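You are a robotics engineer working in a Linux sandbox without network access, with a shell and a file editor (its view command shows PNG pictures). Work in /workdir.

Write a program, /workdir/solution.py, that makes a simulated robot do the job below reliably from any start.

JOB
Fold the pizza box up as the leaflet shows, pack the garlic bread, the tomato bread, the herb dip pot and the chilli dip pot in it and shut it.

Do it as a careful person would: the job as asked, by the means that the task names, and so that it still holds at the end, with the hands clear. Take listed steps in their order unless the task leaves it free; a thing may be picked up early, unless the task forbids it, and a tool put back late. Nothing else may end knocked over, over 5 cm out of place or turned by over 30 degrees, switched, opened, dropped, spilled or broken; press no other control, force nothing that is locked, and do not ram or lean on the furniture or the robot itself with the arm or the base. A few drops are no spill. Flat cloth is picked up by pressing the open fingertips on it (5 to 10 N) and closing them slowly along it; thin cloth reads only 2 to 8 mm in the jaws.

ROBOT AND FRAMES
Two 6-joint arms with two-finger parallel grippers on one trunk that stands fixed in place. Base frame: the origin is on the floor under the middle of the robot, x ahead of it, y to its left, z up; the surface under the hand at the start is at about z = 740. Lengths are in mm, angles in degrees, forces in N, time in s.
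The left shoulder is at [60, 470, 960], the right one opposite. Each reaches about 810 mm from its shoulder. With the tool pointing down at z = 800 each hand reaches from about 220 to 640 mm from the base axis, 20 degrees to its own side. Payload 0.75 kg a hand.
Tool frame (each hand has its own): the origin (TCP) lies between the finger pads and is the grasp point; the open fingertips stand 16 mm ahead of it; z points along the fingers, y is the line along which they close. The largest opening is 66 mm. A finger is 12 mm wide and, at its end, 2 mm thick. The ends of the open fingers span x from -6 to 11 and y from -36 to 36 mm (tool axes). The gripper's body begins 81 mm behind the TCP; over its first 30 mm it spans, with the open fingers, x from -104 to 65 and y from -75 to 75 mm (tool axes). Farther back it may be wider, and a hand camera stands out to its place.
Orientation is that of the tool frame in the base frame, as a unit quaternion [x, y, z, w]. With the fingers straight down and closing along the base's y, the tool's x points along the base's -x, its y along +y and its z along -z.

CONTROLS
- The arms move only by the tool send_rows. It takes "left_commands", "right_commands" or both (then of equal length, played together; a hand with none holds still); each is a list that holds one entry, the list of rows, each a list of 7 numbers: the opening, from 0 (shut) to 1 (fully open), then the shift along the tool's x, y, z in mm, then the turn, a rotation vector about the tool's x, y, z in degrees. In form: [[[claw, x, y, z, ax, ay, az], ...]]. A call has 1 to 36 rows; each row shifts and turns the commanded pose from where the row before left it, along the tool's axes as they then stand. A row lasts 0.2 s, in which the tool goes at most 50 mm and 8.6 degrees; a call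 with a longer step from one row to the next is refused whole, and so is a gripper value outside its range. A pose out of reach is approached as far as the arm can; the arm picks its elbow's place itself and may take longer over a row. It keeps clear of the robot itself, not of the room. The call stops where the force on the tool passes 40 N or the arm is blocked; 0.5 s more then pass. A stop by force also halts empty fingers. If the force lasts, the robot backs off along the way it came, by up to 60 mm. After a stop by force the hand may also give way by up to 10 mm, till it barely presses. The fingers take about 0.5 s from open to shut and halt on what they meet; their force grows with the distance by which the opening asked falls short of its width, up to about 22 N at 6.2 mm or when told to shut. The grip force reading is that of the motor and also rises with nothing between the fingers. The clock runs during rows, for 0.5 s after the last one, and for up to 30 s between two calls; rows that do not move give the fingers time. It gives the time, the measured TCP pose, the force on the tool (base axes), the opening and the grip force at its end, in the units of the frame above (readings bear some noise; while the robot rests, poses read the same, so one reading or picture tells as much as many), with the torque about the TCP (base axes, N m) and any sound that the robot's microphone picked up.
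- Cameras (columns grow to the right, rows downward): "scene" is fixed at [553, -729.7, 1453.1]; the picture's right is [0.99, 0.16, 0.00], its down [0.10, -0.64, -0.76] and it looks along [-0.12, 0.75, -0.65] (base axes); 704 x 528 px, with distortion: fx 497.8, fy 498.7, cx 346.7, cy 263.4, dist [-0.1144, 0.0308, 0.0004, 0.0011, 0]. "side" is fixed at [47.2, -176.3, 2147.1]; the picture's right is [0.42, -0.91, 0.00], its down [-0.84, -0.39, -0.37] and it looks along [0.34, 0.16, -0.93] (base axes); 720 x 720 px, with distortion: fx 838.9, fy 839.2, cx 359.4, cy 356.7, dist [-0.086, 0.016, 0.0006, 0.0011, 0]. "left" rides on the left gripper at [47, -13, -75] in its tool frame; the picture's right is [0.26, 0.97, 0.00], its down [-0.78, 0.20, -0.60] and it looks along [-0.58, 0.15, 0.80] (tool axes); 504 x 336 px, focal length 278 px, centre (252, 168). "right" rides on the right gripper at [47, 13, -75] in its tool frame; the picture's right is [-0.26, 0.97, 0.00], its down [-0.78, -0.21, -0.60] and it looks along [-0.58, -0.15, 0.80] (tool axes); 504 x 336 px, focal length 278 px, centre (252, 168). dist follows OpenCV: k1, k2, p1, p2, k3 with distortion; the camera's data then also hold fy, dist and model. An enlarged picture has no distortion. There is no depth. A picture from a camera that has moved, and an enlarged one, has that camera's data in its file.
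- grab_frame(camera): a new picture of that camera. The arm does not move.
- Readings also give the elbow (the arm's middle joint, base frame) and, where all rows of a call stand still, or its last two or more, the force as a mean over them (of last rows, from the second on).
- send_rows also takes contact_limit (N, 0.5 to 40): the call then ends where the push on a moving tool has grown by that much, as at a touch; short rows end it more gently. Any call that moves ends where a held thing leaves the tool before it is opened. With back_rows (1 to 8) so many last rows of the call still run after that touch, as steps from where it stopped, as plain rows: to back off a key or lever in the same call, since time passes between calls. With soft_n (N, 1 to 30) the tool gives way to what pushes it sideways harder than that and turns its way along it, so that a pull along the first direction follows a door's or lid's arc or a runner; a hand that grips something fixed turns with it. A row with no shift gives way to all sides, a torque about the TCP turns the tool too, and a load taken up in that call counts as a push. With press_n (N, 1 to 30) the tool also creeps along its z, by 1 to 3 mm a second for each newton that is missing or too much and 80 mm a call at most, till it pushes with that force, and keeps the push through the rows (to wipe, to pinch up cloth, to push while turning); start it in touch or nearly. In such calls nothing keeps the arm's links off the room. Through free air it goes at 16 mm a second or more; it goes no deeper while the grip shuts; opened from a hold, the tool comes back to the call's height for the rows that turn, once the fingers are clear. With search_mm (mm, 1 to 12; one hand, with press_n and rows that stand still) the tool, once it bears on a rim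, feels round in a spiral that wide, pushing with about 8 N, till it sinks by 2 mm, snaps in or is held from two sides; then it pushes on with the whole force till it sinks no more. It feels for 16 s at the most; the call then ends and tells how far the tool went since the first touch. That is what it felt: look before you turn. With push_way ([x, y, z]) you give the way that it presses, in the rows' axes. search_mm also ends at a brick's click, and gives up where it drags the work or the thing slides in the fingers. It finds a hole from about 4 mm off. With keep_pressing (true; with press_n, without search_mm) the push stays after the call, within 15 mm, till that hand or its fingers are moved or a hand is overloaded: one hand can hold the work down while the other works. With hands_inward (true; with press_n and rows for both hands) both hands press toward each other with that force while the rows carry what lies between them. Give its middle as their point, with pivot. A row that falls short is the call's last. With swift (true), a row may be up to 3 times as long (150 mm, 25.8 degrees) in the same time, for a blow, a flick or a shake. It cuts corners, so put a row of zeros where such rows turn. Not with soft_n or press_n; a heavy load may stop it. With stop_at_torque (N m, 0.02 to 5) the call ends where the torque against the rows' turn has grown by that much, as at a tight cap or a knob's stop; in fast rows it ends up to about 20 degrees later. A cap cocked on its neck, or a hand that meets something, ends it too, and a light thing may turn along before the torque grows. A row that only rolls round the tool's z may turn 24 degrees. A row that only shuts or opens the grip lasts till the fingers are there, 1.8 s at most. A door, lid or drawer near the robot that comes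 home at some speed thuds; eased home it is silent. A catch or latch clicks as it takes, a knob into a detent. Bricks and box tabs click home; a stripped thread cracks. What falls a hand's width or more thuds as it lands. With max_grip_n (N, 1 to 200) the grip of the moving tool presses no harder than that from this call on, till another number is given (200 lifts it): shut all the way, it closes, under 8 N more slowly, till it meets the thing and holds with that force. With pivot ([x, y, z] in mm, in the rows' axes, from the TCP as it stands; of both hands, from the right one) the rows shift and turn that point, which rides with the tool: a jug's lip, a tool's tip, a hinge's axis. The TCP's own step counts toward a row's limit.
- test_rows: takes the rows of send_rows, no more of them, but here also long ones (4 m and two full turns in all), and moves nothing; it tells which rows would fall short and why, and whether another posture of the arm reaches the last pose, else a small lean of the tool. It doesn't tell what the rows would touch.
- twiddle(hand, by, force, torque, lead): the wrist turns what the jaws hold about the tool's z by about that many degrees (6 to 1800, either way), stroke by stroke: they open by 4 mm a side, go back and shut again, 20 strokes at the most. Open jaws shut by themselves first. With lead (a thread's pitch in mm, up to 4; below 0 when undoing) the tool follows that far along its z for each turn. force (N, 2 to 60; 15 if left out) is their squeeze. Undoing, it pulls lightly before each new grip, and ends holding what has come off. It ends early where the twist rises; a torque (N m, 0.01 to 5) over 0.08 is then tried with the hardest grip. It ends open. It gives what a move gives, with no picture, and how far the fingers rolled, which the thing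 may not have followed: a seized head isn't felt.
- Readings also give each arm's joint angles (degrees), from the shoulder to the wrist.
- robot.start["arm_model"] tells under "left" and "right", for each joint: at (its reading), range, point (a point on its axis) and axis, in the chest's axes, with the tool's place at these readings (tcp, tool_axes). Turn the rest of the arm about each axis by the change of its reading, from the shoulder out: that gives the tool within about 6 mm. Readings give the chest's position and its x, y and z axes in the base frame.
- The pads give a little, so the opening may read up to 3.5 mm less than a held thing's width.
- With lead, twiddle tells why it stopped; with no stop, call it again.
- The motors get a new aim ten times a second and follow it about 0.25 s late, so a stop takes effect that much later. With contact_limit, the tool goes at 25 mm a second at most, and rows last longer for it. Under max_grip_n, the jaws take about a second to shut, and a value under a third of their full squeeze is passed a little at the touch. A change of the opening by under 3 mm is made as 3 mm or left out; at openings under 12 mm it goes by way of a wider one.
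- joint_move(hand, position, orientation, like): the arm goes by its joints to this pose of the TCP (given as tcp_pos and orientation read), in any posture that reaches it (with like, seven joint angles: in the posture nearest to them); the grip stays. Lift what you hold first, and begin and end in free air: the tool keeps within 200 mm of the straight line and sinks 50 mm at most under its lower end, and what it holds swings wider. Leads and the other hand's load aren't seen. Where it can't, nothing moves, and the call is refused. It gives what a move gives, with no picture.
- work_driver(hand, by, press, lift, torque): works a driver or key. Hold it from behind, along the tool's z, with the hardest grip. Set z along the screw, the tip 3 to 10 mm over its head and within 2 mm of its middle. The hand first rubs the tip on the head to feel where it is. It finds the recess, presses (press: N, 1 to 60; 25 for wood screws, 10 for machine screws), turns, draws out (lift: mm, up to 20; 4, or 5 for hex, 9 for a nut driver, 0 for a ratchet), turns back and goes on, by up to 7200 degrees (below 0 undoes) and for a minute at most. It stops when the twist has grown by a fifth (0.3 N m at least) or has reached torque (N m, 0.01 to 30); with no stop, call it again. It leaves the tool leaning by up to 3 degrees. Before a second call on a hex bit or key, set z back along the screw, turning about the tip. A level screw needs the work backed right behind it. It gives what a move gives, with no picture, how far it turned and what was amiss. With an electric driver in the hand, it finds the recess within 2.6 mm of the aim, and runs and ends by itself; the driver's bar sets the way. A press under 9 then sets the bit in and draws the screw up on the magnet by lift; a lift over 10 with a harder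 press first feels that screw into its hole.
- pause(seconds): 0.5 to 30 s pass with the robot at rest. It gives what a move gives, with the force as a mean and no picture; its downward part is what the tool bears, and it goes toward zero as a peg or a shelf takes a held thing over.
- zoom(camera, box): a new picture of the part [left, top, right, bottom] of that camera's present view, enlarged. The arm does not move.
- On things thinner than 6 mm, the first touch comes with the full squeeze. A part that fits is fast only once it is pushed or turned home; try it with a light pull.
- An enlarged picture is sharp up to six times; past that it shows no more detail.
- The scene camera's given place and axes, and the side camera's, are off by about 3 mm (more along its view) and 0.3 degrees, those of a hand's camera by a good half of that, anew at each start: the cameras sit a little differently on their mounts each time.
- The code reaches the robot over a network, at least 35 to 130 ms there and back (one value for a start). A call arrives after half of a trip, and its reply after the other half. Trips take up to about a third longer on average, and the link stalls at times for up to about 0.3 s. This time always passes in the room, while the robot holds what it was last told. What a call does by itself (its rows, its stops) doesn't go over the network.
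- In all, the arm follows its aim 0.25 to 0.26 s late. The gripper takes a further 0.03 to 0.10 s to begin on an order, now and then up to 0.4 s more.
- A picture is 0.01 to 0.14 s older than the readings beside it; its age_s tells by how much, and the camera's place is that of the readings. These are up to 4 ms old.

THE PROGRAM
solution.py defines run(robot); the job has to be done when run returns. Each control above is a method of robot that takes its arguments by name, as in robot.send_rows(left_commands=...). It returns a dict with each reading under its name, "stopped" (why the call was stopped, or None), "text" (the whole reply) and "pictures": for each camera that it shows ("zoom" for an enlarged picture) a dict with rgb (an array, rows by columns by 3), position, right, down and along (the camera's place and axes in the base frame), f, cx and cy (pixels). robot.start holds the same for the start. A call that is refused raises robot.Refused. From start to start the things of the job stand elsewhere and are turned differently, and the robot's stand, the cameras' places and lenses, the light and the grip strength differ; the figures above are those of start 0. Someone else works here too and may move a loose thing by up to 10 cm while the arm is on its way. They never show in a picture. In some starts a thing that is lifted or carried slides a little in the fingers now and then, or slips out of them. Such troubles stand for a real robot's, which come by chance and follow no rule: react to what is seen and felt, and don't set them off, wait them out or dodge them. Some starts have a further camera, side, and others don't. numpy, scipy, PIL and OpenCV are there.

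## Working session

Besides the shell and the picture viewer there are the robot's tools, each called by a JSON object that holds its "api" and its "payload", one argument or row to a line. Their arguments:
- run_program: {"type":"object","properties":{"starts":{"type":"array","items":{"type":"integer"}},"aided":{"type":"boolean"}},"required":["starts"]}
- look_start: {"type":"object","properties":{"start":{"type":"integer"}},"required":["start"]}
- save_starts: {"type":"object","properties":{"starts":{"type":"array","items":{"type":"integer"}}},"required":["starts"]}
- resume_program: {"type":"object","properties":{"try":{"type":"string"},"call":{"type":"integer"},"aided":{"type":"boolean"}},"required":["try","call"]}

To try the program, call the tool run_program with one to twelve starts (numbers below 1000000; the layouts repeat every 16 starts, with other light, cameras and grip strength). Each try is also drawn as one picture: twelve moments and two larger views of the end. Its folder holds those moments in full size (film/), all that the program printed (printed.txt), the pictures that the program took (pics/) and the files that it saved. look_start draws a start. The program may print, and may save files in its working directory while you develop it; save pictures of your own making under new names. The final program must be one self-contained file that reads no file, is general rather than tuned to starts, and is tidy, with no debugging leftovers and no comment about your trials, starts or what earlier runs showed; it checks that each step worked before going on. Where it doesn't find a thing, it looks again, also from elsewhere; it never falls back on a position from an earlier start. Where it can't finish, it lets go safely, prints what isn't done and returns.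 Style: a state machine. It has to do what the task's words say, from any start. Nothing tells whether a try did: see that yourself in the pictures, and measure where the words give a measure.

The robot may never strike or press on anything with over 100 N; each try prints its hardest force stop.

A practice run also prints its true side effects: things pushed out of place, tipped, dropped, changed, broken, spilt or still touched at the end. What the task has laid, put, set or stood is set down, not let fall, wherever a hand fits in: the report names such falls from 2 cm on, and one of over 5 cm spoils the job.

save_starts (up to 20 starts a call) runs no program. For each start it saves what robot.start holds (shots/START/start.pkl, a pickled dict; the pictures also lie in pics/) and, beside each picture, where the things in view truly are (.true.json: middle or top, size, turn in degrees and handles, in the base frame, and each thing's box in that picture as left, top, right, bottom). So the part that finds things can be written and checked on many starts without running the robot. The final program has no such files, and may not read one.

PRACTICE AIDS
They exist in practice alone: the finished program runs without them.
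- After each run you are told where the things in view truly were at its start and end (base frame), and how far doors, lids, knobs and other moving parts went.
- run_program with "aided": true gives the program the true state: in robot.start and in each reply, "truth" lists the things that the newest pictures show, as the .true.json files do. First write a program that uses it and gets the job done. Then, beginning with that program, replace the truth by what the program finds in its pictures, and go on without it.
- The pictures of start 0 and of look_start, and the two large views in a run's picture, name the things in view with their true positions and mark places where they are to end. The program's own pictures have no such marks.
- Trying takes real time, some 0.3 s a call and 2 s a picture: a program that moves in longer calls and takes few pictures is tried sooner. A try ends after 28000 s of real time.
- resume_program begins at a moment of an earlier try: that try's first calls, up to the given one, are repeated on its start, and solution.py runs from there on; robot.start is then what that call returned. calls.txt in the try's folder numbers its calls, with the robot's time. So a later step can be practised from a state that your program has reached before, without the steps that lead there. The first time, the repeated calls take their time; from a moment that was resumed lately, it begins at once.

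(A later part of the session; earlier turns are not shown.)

{"api": "resume_program", "payload": {
  "try": "035_start0",
  "call": 378,
  "aided": true
}}

```text
start 0: the program ran to its end; ended at 842 s after 46 calls; force stops 0; side effects: none; picture: runs/036_start0/film.png
truly, at the start (base frame, mm): pizza box middle [421.0, 93.0, 741.0], turned 170.0 degrees; garlic bread middle [545.0, 350.0, 750.0], turned -57.0 degrees; pizza box inside top [421.0, 91.0, 743.0], turned 170.0 degrees; tomato bread middle [670.0, 433.0, 750.0], turned -63.0 degrees; herb dip pot middle [491.0, -306.0, 751.0], turned -114.0 degrees; chilli dip pot middle [623.0, -308.0, 751.0], turned -76.0 degrees; pizza box right front ear middle [328.0, 233.0, 741.0], turned to -0.0 degrees (shut 90.0, open 0.0); pizza box front wall middle [441.0, 212.0, 741.0], turned to -0.0 degrees (shut 90.0, open 0.0); pizza box wall top middle [446.0, 239.0, 741.0], turned to -0.0 degrees (shut 90.0, open 0.0); pizza box inner wall middle [450.0, 265.0, 741.0], turned to 0.0 degrees (shut 90.0, open 0.0); pizza box right side middle [307.0, 112.0, 741.0], turned to 0.0 degrees (shut 90.0, open 0.0); pizza box lid middle [382.0, -140.0, 741.0], turned to 0.0 degrees (shut 90.0, open 0.0); pizza box right lid wing middle [277.0, -126.0, 741.0], turned to 0.0 degrees (shut 90.0, open 0.0); pizza box back wall middle [401.0, -26.0, 741.0], turned to -0.0 degrees (shut 90.0, open 0.0); pizza box right back ear middle [287.0, -7.0, 741.0], turned to 0.0 degrees (shut 90.0, open 0.0); pizza box lid flap middle [364.0, -250.0, 741.0], turned to 0.0 degrees (shut 90.0, open 0.0)
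truly, at the end (base frame, mm): pizza box middle [380.0, 105.0, 741.0], turned 177.0 degrees; garlic bread middle [545.0, 350.0, 750.0], turned -57.0 degrees; pizza box inside top [380.0, 104.0, 743.0], turned 177.0 degrees; tomato bread middle [670.0, 433.0, 750.0], turned -63.0 degrees; herb dip pot middle [491.0, -306.0, 751.0], turned -114.0 degrees; chilli dip pot middle [623.0, -308.0, 751.0], turned -76.0 degrees; pump barrel middle [405.0, -492.0, 794.0], turned -90.0 degrees; pump plunger middle [405.0, -438.0, 811.0], turned -90.0 degrees; pump barrel middle [405.0, -382.0, 794.0], turned -90.0 degrees; pump plunger middle [405.0, -548.0, 811.0], turned -90.0 degrees; pizza box inner wall middle [387.0, 213.0, 802.0], turned to 36.3 degrees (shut 90.0, open 0.0); pizza box wall top middle [388.0, 231.0, 782.0], turned to 50.1 degrees (shut 90.0, open 0.0); pizza box lid flap middle [360.0, -241.0, 742.0], turned to 0.2 degrees (shut 90.0, open 0.0); pizza box right front ear middle [321.0, 203.0, 769.0], turned to 88.7 degrees (shut 90.0, open 0.0); pizza box front wall middle [387.0, 217.0, 760.0], turned to 51.3 degrees (shut 90.0, open 0.0); sauce jar middle [570.0, -545.0, 780.0], turned -93.0 degrees
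truly, parts that move: pizza box right front ear turns from 90 (shut) to 0 (open) degrees: -0 at the start, -2.6 to 156 on the way, 88.7 at the end; pizza box front wall turns from 90 (shut) to 0 (open) degrees: -0 at the start, -2.9 to 90.6 on the way, 51.3 at the end; pizza box wall top turns from 90 (shut) to 0 (open) degrees: -0 at the start, -0.1 to 91.2 on the way, 50.1 at the end; pizza box inner wall turns from 90 (shut) to 0 (open) degrees: 0 at the start, 0 to 70.1 on the way, 36.3 at the end; pizza box right side turns from 90 (shut) to 0 (open) degrees: 0 at the start, 0 to 91.9 on the way, 83.4 at the end; pizza box lid turns from 90 (shut) to 0 (open) degrees: 0 at the start, -0.2 to 3 on the way, -0.2 at the end; pizza box right lid wing turns from 90 (shut) to 0 (open) degrees: 0 at the start, 0 to 0.3 on the way, 0.3 at the end; pizza box back wall turns from 90 (shut) to 0 (open) degrees: -0 at the start, -0.7 to 0.2 on the way, 0.2 at the end
nudged FW 50 9 15 ears 90 90 sides 92 70 @383,105,176 -> FW 50 9 15 ears 90 ? sides 83 70 @383,104,176
nudged FW 49 9 15 ears 90 90 sides 83 92 @381,105,177 -> FW 49 9 15 ears ? 90 sides 83 84 @380,105,177
SAVED front call 395 t 811.2
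(80, 150, 66, 2) [3.7 1.2 4.4] 65.8 0.0 [-4.6  3.4  4.2] FW 91 17 24 ears 91 91 sides 83 84 @380,105,177
(80, 180, 66, 4) [ 3.5 -0.4  4.6] 66.1 0.6 [ 0.4 -0.7  6.6] FW 89 40 40 ears 92 92 sides 83 84 @380,105,177
(80, 195, 56, 4) [3.2 3.4 3.7] 56.6 1.3 [-1.2  0.2  9.1] FW 84 60 42 ears 93 93 sides 85 85 @380,105,177
(80, 210, None, 5) [3.1 5.9 3.1] 33.9 2.3 [ 0.2 -0.2  7.5] FW 82 73 51 ears 89 89 sides 89 89 @380,105,177
(83, 225, None, 5) [3.2 5.8 3. ] 31.6 1.9 [-0.5 -0.9  7.2] FW 86 79 59 ears 89 89 sides 89 89 @380,105,177
(88, 240, None, 5) [3.1 5.5 3.2] 28.8 1.2 [ 0.  -1.7  5.2] FW 88 89 58 ears 90 90 sides 89 89 @380,105,177
(90, 255, None, 4) [2.7 2.9 5.2] 21.6 2.0 [ 0.8 -2.5  7. ] FW 88 91 64 ears 90 90 sides 89 89 @380,105,177
squeeze 17.6 FW 89 91 70 ears 90 90 sides 89 89 @380,105,177
off FW 51 50 36 ears 89 89 sides 83 84 @380,105,177
SAVED locked call 424 t 841.5
```

```bash
cd /workdir; ls; wc -l src/* exp/lib.py dev/*; cat build.sh; cat src/a_geom.py src/c_arm.py
```

```text
__pycache__
build.sh
dev
exp
pics
runs
shots
solution.py
src
start0
t1.py
t2.py
t3.py
t4.py
t5.py
t6.py
t7.py
t8.py
t9.py
    147 src/a_geom.py
     78 src/b_cam.py
    204 src/c_arm.py
    107 src/d_blank.py
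     68 src/m_job.py
    283 exp/lib.py
      0 dev/__pycache__
     19 dev/base.py
     48 dev/dev.py
     15 dev/fitk.py
     45 dev/flat.py
     30 dev/kin.py
      2 dev/last.sh
     19 dev/lay.py
     68 dev/lib.py
     11 dev/mos.py
     28 dev/ortho.py
      4 dev/z.sh
   1176 total
#!/bin/bash
# build.sh exp.py : dev build;  build.sh : final build
cd /workdir
if [ -n "$1" ]; then cat src/*.py dev/dev.py "$@" > solution.py; else cat src/*.py | python3 dev/strip.py > solution.py; fi
python3 -m py_compile solution.py
"""Folds a pizza box from its blank, packs two breads and two dip pots in it and shuts it."""
import math
from collections import namedtuple

import cv2
import numpy as np
from scipy.ndimage import map_coordinates
from scipy.optimize import least_squares
from scipy.spatial.transform import Rotation

TABLE = 740.0
X, Y, Z = np.eye(3)
HANDS = ("left", "right")


class Trouble(Exception):
    """A step has failed in a way that the program cannot mend."""


# ------------------------------------------------------------------ geometry

def vec(*a):
    return np.array(a, float)


def unit(v):
    v = np.asarray(v, float)
    return v / np.linalg.norm(v)


def sin(deg):
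    return math.sin(math.radians(deg))


def cos(deg):
    return math.cos(math.radians(deg))


def turn(axis, deg):
    return Rotation.from_rotvec(unit(axis) * math.radians(deg)).as_matrix()


def rotvec(R):
    return np.degrees(Rotation.from_matrix(R).as_rotvec())


def from_rotvec(w):
    return Rotation.from_rotvec(np.radians(w)).as_matrix()


def rx(a):
    c, s = math.cos(a), math.sin(a)
    return np.array([[1, 0, 0], [0, c, -s], [0, s, c]])


def ry(a):
    c, s = math.cos(a), math.sin(a)
    return np.array([[c, 0, s], [0, 1, 0], [-s, 0, c]])


def rz(a):
    c, s = math.cos(a), math.sin(a)
    return np.array([[c, -s, 0], [s, c, 0], [0, 0, 1]])


def tool_axes(z, y):
    """The tool's axes with the fingers along z, closing as nearly as can be along y."""
    z = unit(z)
    y = unit(y - z * np.dot(y, z))
    return np.column_stack([np.cross(y, z), y, z])


def jacobian(f, x, step=0.01):
    r = f(x)
    return r, np.column_stack([(f(x + step * e) - r) / step for e in np.eye(len(x))])


# ---------------------------------------------------------------- kinematics

MIRROR = {"left": vec(-1, 1, 1, -1, 1, -1), "right": np.ones(6)}
LOW = np.radians([-175, -104, 2, -175, -105, -175])
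HIGH = np.radians([175, 70, 178, 175, 126, 175])
UPPER, FORE, HAND = vec(60, 0, 300), 300.0, 199.8
FLANGE = np.array([[0, 0, 1], [0, 1, 0], [-1, 0, 0.0]])
ERROR_SPREAD = np.r_[1.5, 0.7, 0.7, 4, 2, 4, 5, 5, 3, 4, 2, 2, 1, 1, 1, 2, 2, 2, 0.2, 0.2, 0.2]
STIFFNESS = vec(2.0, 4.6, 4.0, 1.65, 2.2, 0.5)
NO_ERROR = np.zeros(len(ERROR_SPREAD))


def links(shoulder, q, e=NO_ERROR):
    """Elbow, wrist, TCP, tool axes and joint axes of an arm whose build is off by e."""
    q = q + np.radians(e[:6])
    r1 = rz(q[0])
    r2 = r1 @ ry(q[1])
    r3 = r2 @ ry(q[2] - math.pi / 2)
    r4 = r3 @ rx(q[3])
    r5 = r4 @ ry(q[4])
    r6 = r5 @ rx(q[5])
    elbow = shoulder + e[6:9] + r1[:, 0] * e[9] + r2 @ UPPER + r2[:, 2] * e[10]
    wrist = elbow + r3[:, 0] * (FORE + e[11]) + r4 @ e[12:15]
    R = r6 @ FLANGE
    tcp = wrist + R[:, 2] * HAND + R @ e[15:18]
    if e is not NO_ERROR:
        R = R @ from_rotvec(e[18:])
    return elbow, wrist, tcp, R, np.array([Z, r2[:, 1], r3[:, 1], r4[:, 0], r5[:, 1], r6[:, 0]])


def forward(shoulder, q, e=NO_ERROR):
    return links(shoulder, q, e)[2:4]


def inverse(shoulder, p, R, like):
    """The joint angles nearest to `like` that give a pose, or None if it is out of reach."""
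    w = p - HAND * R[:, 2] - shoulder
    out = math.hypot(w[0], w[1])
    d, upper, bend = math.hypot(out, w[2]), np.linalg.norm(UPPER), math.atan2(UPPER[0], UPPER[2])
    if not 100 < d < upper + FORE - 0.1:
        return None
    q1 = math.atan2(w[1], w[0])
    q2 = math.atan2(out, w[2]) - math.acos((upper**2 + d * d - FORE**2) / (2 * upper * d)) - bend
    q3 = math.pi - math.acos((upper**2 + FORE**2 - d * d) / (2 * upper * FORE)) + bend
    M = (rz(q1) @ ry(q2 + q3 - math.pi / 2)).T @ R @ FLANGE.T
    options = []
    for s in (1, -1):
        q = vec(q1, q2, q3, math.atan2(s * M[1, 0], -s * M[2, 0]),
                s * math.acos(max(-1, min(1, M[0, 0]))), math.atan2(s * M[0, 1], s * M[0, 2]))
        q[5] += 2 * math.pi * round((like[5] - q[5]) / (2 * math.pi))
        options.append(q)
    return min(options, key=lambda q: np.abs(q - like)[3:5].sum())


def give_way(shoulder, q, force):
    """How far each joint's aim has to lie beyond it for the fingertips to push with a force."""
    elbow, wrist, tcp, R, axes = links(shoulder, q)
    levers = (tcp + 16 * R[:, 2] - np.array([shoulder, shoulder, elbow, wrist, wrist, wrist])) / 1000
    return np.radians((np.cross(levers, force) * axes).sum(1) / STIFFNESS)


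def sag_and_friction(shoulder, q):
    """How far each joint gives way to the arm's weight, and half of its dead band."""
    elbow, wrist, tcp, R, axes = links(shoulder, q)
    arms = np.array([elbow - shoulder, wrist - elbow, tcp - wrist, 100 * R[:, 0]]) / 1000
    give = np.array([[0, 0, 0, 0], [3.35, 2.05, 0.88, 0], [0, 1.58, 0.65, 0],
                     [0, 0, 2.47, -0.91], [0, 0, 1.85, -1.07], [0, 0, 0, 0]])
    sag = (np.cross(give @ arms, -Z) * axes).sum(1)
    return np.radians(sag), np.radians([0.26, 0.13 + 0.51 * abs(sag[1]), 0.45, 0.17, 0.15, 0.3])


# ---------------------------------------------------------------------- arms

OPEN = 66.0
TIP = vec(3, 0, 14)
NO_PUSH = np.zeros(3)
At = namedtuple("At", "p R gap push step rows", defaults=(None, None, None, None, None, 1))
FINGER_EDGES = np.array([
    [(7.2, -33.5, 18.53), (-3.77, -33.5, 19.04), Y], [(8.81, 33.5, 14.93), (-1.34, 33.5, 14.91), -Y],
    [(-3.94, -33.6, 16.75), (-9.79, -35, -5.29), Y], [(-1.85, 33.6, 13.43), (-8.19, 35, -6.59), -Y],
    [(5.89, -35.5, 21.54), (11.73, -42, -1.56), X], [(9.28, 34, 13.21), (16.03, 38, -11.88), X]])


class Arm:
    """One arm. Its poses are those of the point midway between the fingertips, as they truly stand."""

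    def __init__(self, rig, name):
        self.rig, self.name = rig, name
        self.side = 1 if name == "left" else -1
        self.shoulder = vec(*rig.reading["chest position"]) + rig.reading["arm_model"][name]["point"][1]
        self.error = np.zeros(len(ERROR_SPREAD))
        self.mount = np.zeros(3)
        self.aim = self.lead = self.joints()
        self.push = NO_PUSH
        self.sent = self.read_pose()
        self.heading = np.zeros(6)
        self.trim = np.zeros(6)
        self.gap = OPEN

    def read(self, what):
        return np.array(self.rig.reading[f"{self.name}_{what}"], float)

    def read_pose(self):
        return self.read("tcp_pos"), Rotation.from_quat(self.read("orientation")).as_matrix()

    def joints(self):
        rough = np.radians(np.delete(self.read("joint angles"), 2)) * MIRROR[self.name]
        fine = inverse(self.shoulder, *self.read_pose(), rough)
        return fine if fine is not None and np.abs(fine - rough).max() < 0.02 else rough

    def pose_at(self, q):
        p, R = forward(self.shoulder, q, self.error)
        return p + R @ TIP, R

    def pose(self):
        return self.pose_at(self.joints())

    def solve(self, p, R, like=None):
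        """The joint readings at which the fingertips stand at a pose, or None if there are none."""
        offsets = np.radians(self.error[:6])
        q = vec(0, 0, 0, 0, 1, 0) if like is None else like
        tcp, axes = p - R @ TIP, R @ from_rotvec(self.error[18:]).T
        for _ in range(3):
            q = inverse(self.shoulder, tcp, axes, q + offsets)
            if q is None:
                return None
            q = q - offsets
            tcp = tcp + p - self.pose_at(q)[0]
        return q if np.all(q > LOW + 0.03) and np.all(q < HIGH - 0.03) else None

    def command_for(self, q, push=NO_PUSH):
        """The pose to ask for so that the joints come to q in spite of weight and friction."""
        give = give_way(self.shoulder, q, push)
        lead = q + give
        self.heading = np.where(np.abs(lead - self.lead) > 2e-4, np.sign(lead - self.lead), self.heading)
        self.heading[1:3] = np.where(np.abs(give) > 0.003, np.sign(give), self.heading)[1:3]
        self.aim, self.lead, self.push = q, lead, push
        sag, friction = sag_and_friction(self.shoulder, q)
        return forward(self.shoulder, lead - sag + friction * self.heading + self.trim)

    def rows_to(self, q, gap, push):
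        p, R = self.command_for(q, push)
        p0, R0 = self.sent
        w = rotvec(R0.T @ R)
        n = int(max(np.linalg.norm(p - p0) / 49, np.linalg.norm(w) / 8.5)) + 1
        self.sent, self.gap = (p, R), gap
        return [[float(np.clip(gap / OPEN, 0, 1)), *((R0 @ from_rotvec(w * i / n)).T @ (p - p0) / n).tolist(),
                 *(w / n).tolist()] for i in range(n)]

    def line(self, way, step=25, swing=6):
        """Joint readings, openings and pushes along straight lines through a list of stations."""
        q, gap, push, out = self.aim, self.gap, self.push, []
        p0, R0 = self.pose_at(q)
        for station in way:
            p, R, end_gap, end_push = (old if new is None else new for old, new in zip((p0, R0, gap, push), station))
            w = rotvec(R0.T @ R)
            n = int(max(np.linalg.norm(p - p0) / (station.step or step), np.linalg.norm(w) / swing,
                        np.linalg.norm(end_push - push) / 8, station.rows - 1)) + 1
            for t in np.arange(1, n + 1) / n:
                q = self.solve(p0 + t * (p - p0), R0 @ from_rotvec(t * w), q)
                if q is None:
                    raise Trouble(f"the {self.name} arm cannot reach {np.round(p)}")
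                out.append((q, gap + t * (end_gap - gap), push + t * (end_push - push)))
            p0, R0, gap, push = p, R, end_gap, end_push
        return out

    def sweep(self, q, gap=None):
        """The same along a straight line in the joints."""
        poses = [self.pose_at(self.aim + t * (q - self.aim)) for t in np.linspace(0, 1, 9)]
        length = sum(max(np.linalg.norm(b[0] - a[0]) / 36, np.linalg.norm(rotvec(a[1].T @ b[1])) / 7)
                     for a, b in zip(poses, poses[1:]))
        n = int(length) + 2
        return [(self.aim + t * (q - self.aim), self.gap if gap is None else gap, NO_PUSH)
                for t in np.arange(1, n + 1) / n]

    def move(self, *way, step=25, swing=6, **options):
        return self.rig.play({self: self.line(way, step, swing)}, **options)

    def shift(self, d, gap=None, **options):
        return self.move(At(self.pose_at(self.aim)[0] + d, gap=gap, push=NO_PUSH), **options)

    def grip(self, gap, rows=1, **options):
        return self.rig.play({self: [(self.aim, gap, self.push)] * rows}, **options)

    def swing_to(self, p, R, gap=None):
        q = self.solve(p, R)
        if q is None:
            raise Trouble(f"the {self.name} arm cannot reach {np.round(p)}")
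        self.trim = np.zeros(6)
        return self.rig.play({self: self.sweep(q, gap)})

    def settle(self, within=0.8, tries=3):
        """Takes out what is left between the aim and the readings. The hand must be free."""
        for _ in range(tries):
            miss = self.aim - self.joints()
            if np.linalg.norm(self.pose()[0] - self.pose_at(self.aim)[0]) < within:
                break
            matters = np.abs(miss) > np.radians([0.04, 0.04, 0.06, 0.12, 0.12, 0.5])
            self.heading = np.where(matters, np.sign(miss), self.heading)
            self.trim = np.clip(self.trim + 0.8 * miss * matters, -0.012, 0.012)
            self.grip(self.gap)

    def resync(self):
        """After a stop the commanded pose is not known: sets it anew where the hand stands."""
        self.aim = self.lead = self.joints()
        self.heading, self.trim = np.zeros(6), np.zeros(6)
        self.sent = p, R = self.command_for(self.aim)
        self.rig.call("joint_move", hand=self.name, position=p.tolist(),
                      orientation=Rotation.from_matrix(R).as_quat().tolist(),
                      like=np.insert(np.degrees(self.aim * MIRROR[self.name]), 2, 0).tolist())

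    def raw_view(self):
        """A picture from the hand's camera, with the camera's place in the tool's frame."""
        view = View(self.rig.call("grab_frame", camera=self.name)["pictures"][self.name])
        p, R = self.read_pose()
        return view.placed(R.T @ (view.p - p), R.T @ view.R)

    def in_room(self, view, q, error=None):
        p, R = forward(self.shoulder, q, self.error if error is None else error)
        return view.placed(p + R @ (view.p + self.mount), R @ view.R)

    def find_mount(self, views):
        """Measures where the camera sits from the outline of the open fingers in its pictures."""
        mirror = vec(1, self.side, 1)
        t = np.linspace(0.12, 0.88, 10)[:, None]
        P = np.concatenate([a + t * (b - a) for a, b, _ in FINGER_EDGES]) * mirror
        along = np.repeat([unit(b - a) for a, b, _ in FINGER_EDGES], len(t), 0) * mirror
        out = np.repeat(FINGER_EDGES[:, 2], len(t), 0) * mirror
        bright = np.percentile([v.rgb.max(-1) for v in views], 70, axis=0).astype(np.float32)
        dark = -cv2.GaussianBlur(bright, (0, 0), 0.7)
        view = views[0].placed(np.mean([v.p for v in views], 0), views[0].R)
        x = np.zeros(3)
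        for reach in (18, 10, 5, 3):
            q, n = view.placed(view.p + x, view.R).normals(P, along, out)
            offset, found = steps_down(dark, np.zeros(dark.shape), q, n, reach, 15)
            hits = q + offset[:, None] * n
            for _ in range(4):
                r, J = jacobian(lambda x: ((view.placed(view.p + x, view.R).project(P) - hits) * n).sum(1), x)
                w = found / (1 + (4 * r / reach)**2)
                x = x - np.linalg.solve(J.T @ (J * w[:, None]) + 0.05 * np.eye(3), J.T @ (w * r))
        self.mount = x


class Rig:
    """The robot: its newest readings and its two arms."""

    def __init__(self, robot):
        self.robot, self.reading = robot, robot.start
        self.sounds = []
        self.left, self.right = self.arms = [Arm(self, name) for name in HANDS]

    def call(self, control, **arguments):
        reply = getattr(self.robot, control)(**arguments)
        if "left_tcp_pos" in reply:
            self.reading = reply
        return reply

    def play(self, paths, **options):
        """Plays joint paths of one arm or both. Returns why it was stopped, or None."""
        count = max(map(len, paths.values()))
        rows = {arm: [] for arm in paths}
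        for i in range(count):
            parts = {arm: arm.rows_to(*path[min(i, len(path) - 1)]) for arm, path in paths.items()}
            for arm, part in parts.items():
                rows[arm] += part + [[part[-1][0]] + [0.0] * 6] * (max(map(len, parts.values())) - len(part))
        for i in range(0, max(map(len, rows.values())), 36):
            commands = {f"{arm.name}_commands": [r[i:i + 36]] for arm, r in rows.items()}
            stopped = self.call("send_rows", **commands, **options)["stopped"]
            if stopped:
                for arm in paths:
                    arm.resync()
                return stopped
        return None
wc: dev/__pycache__: Is a directory
```

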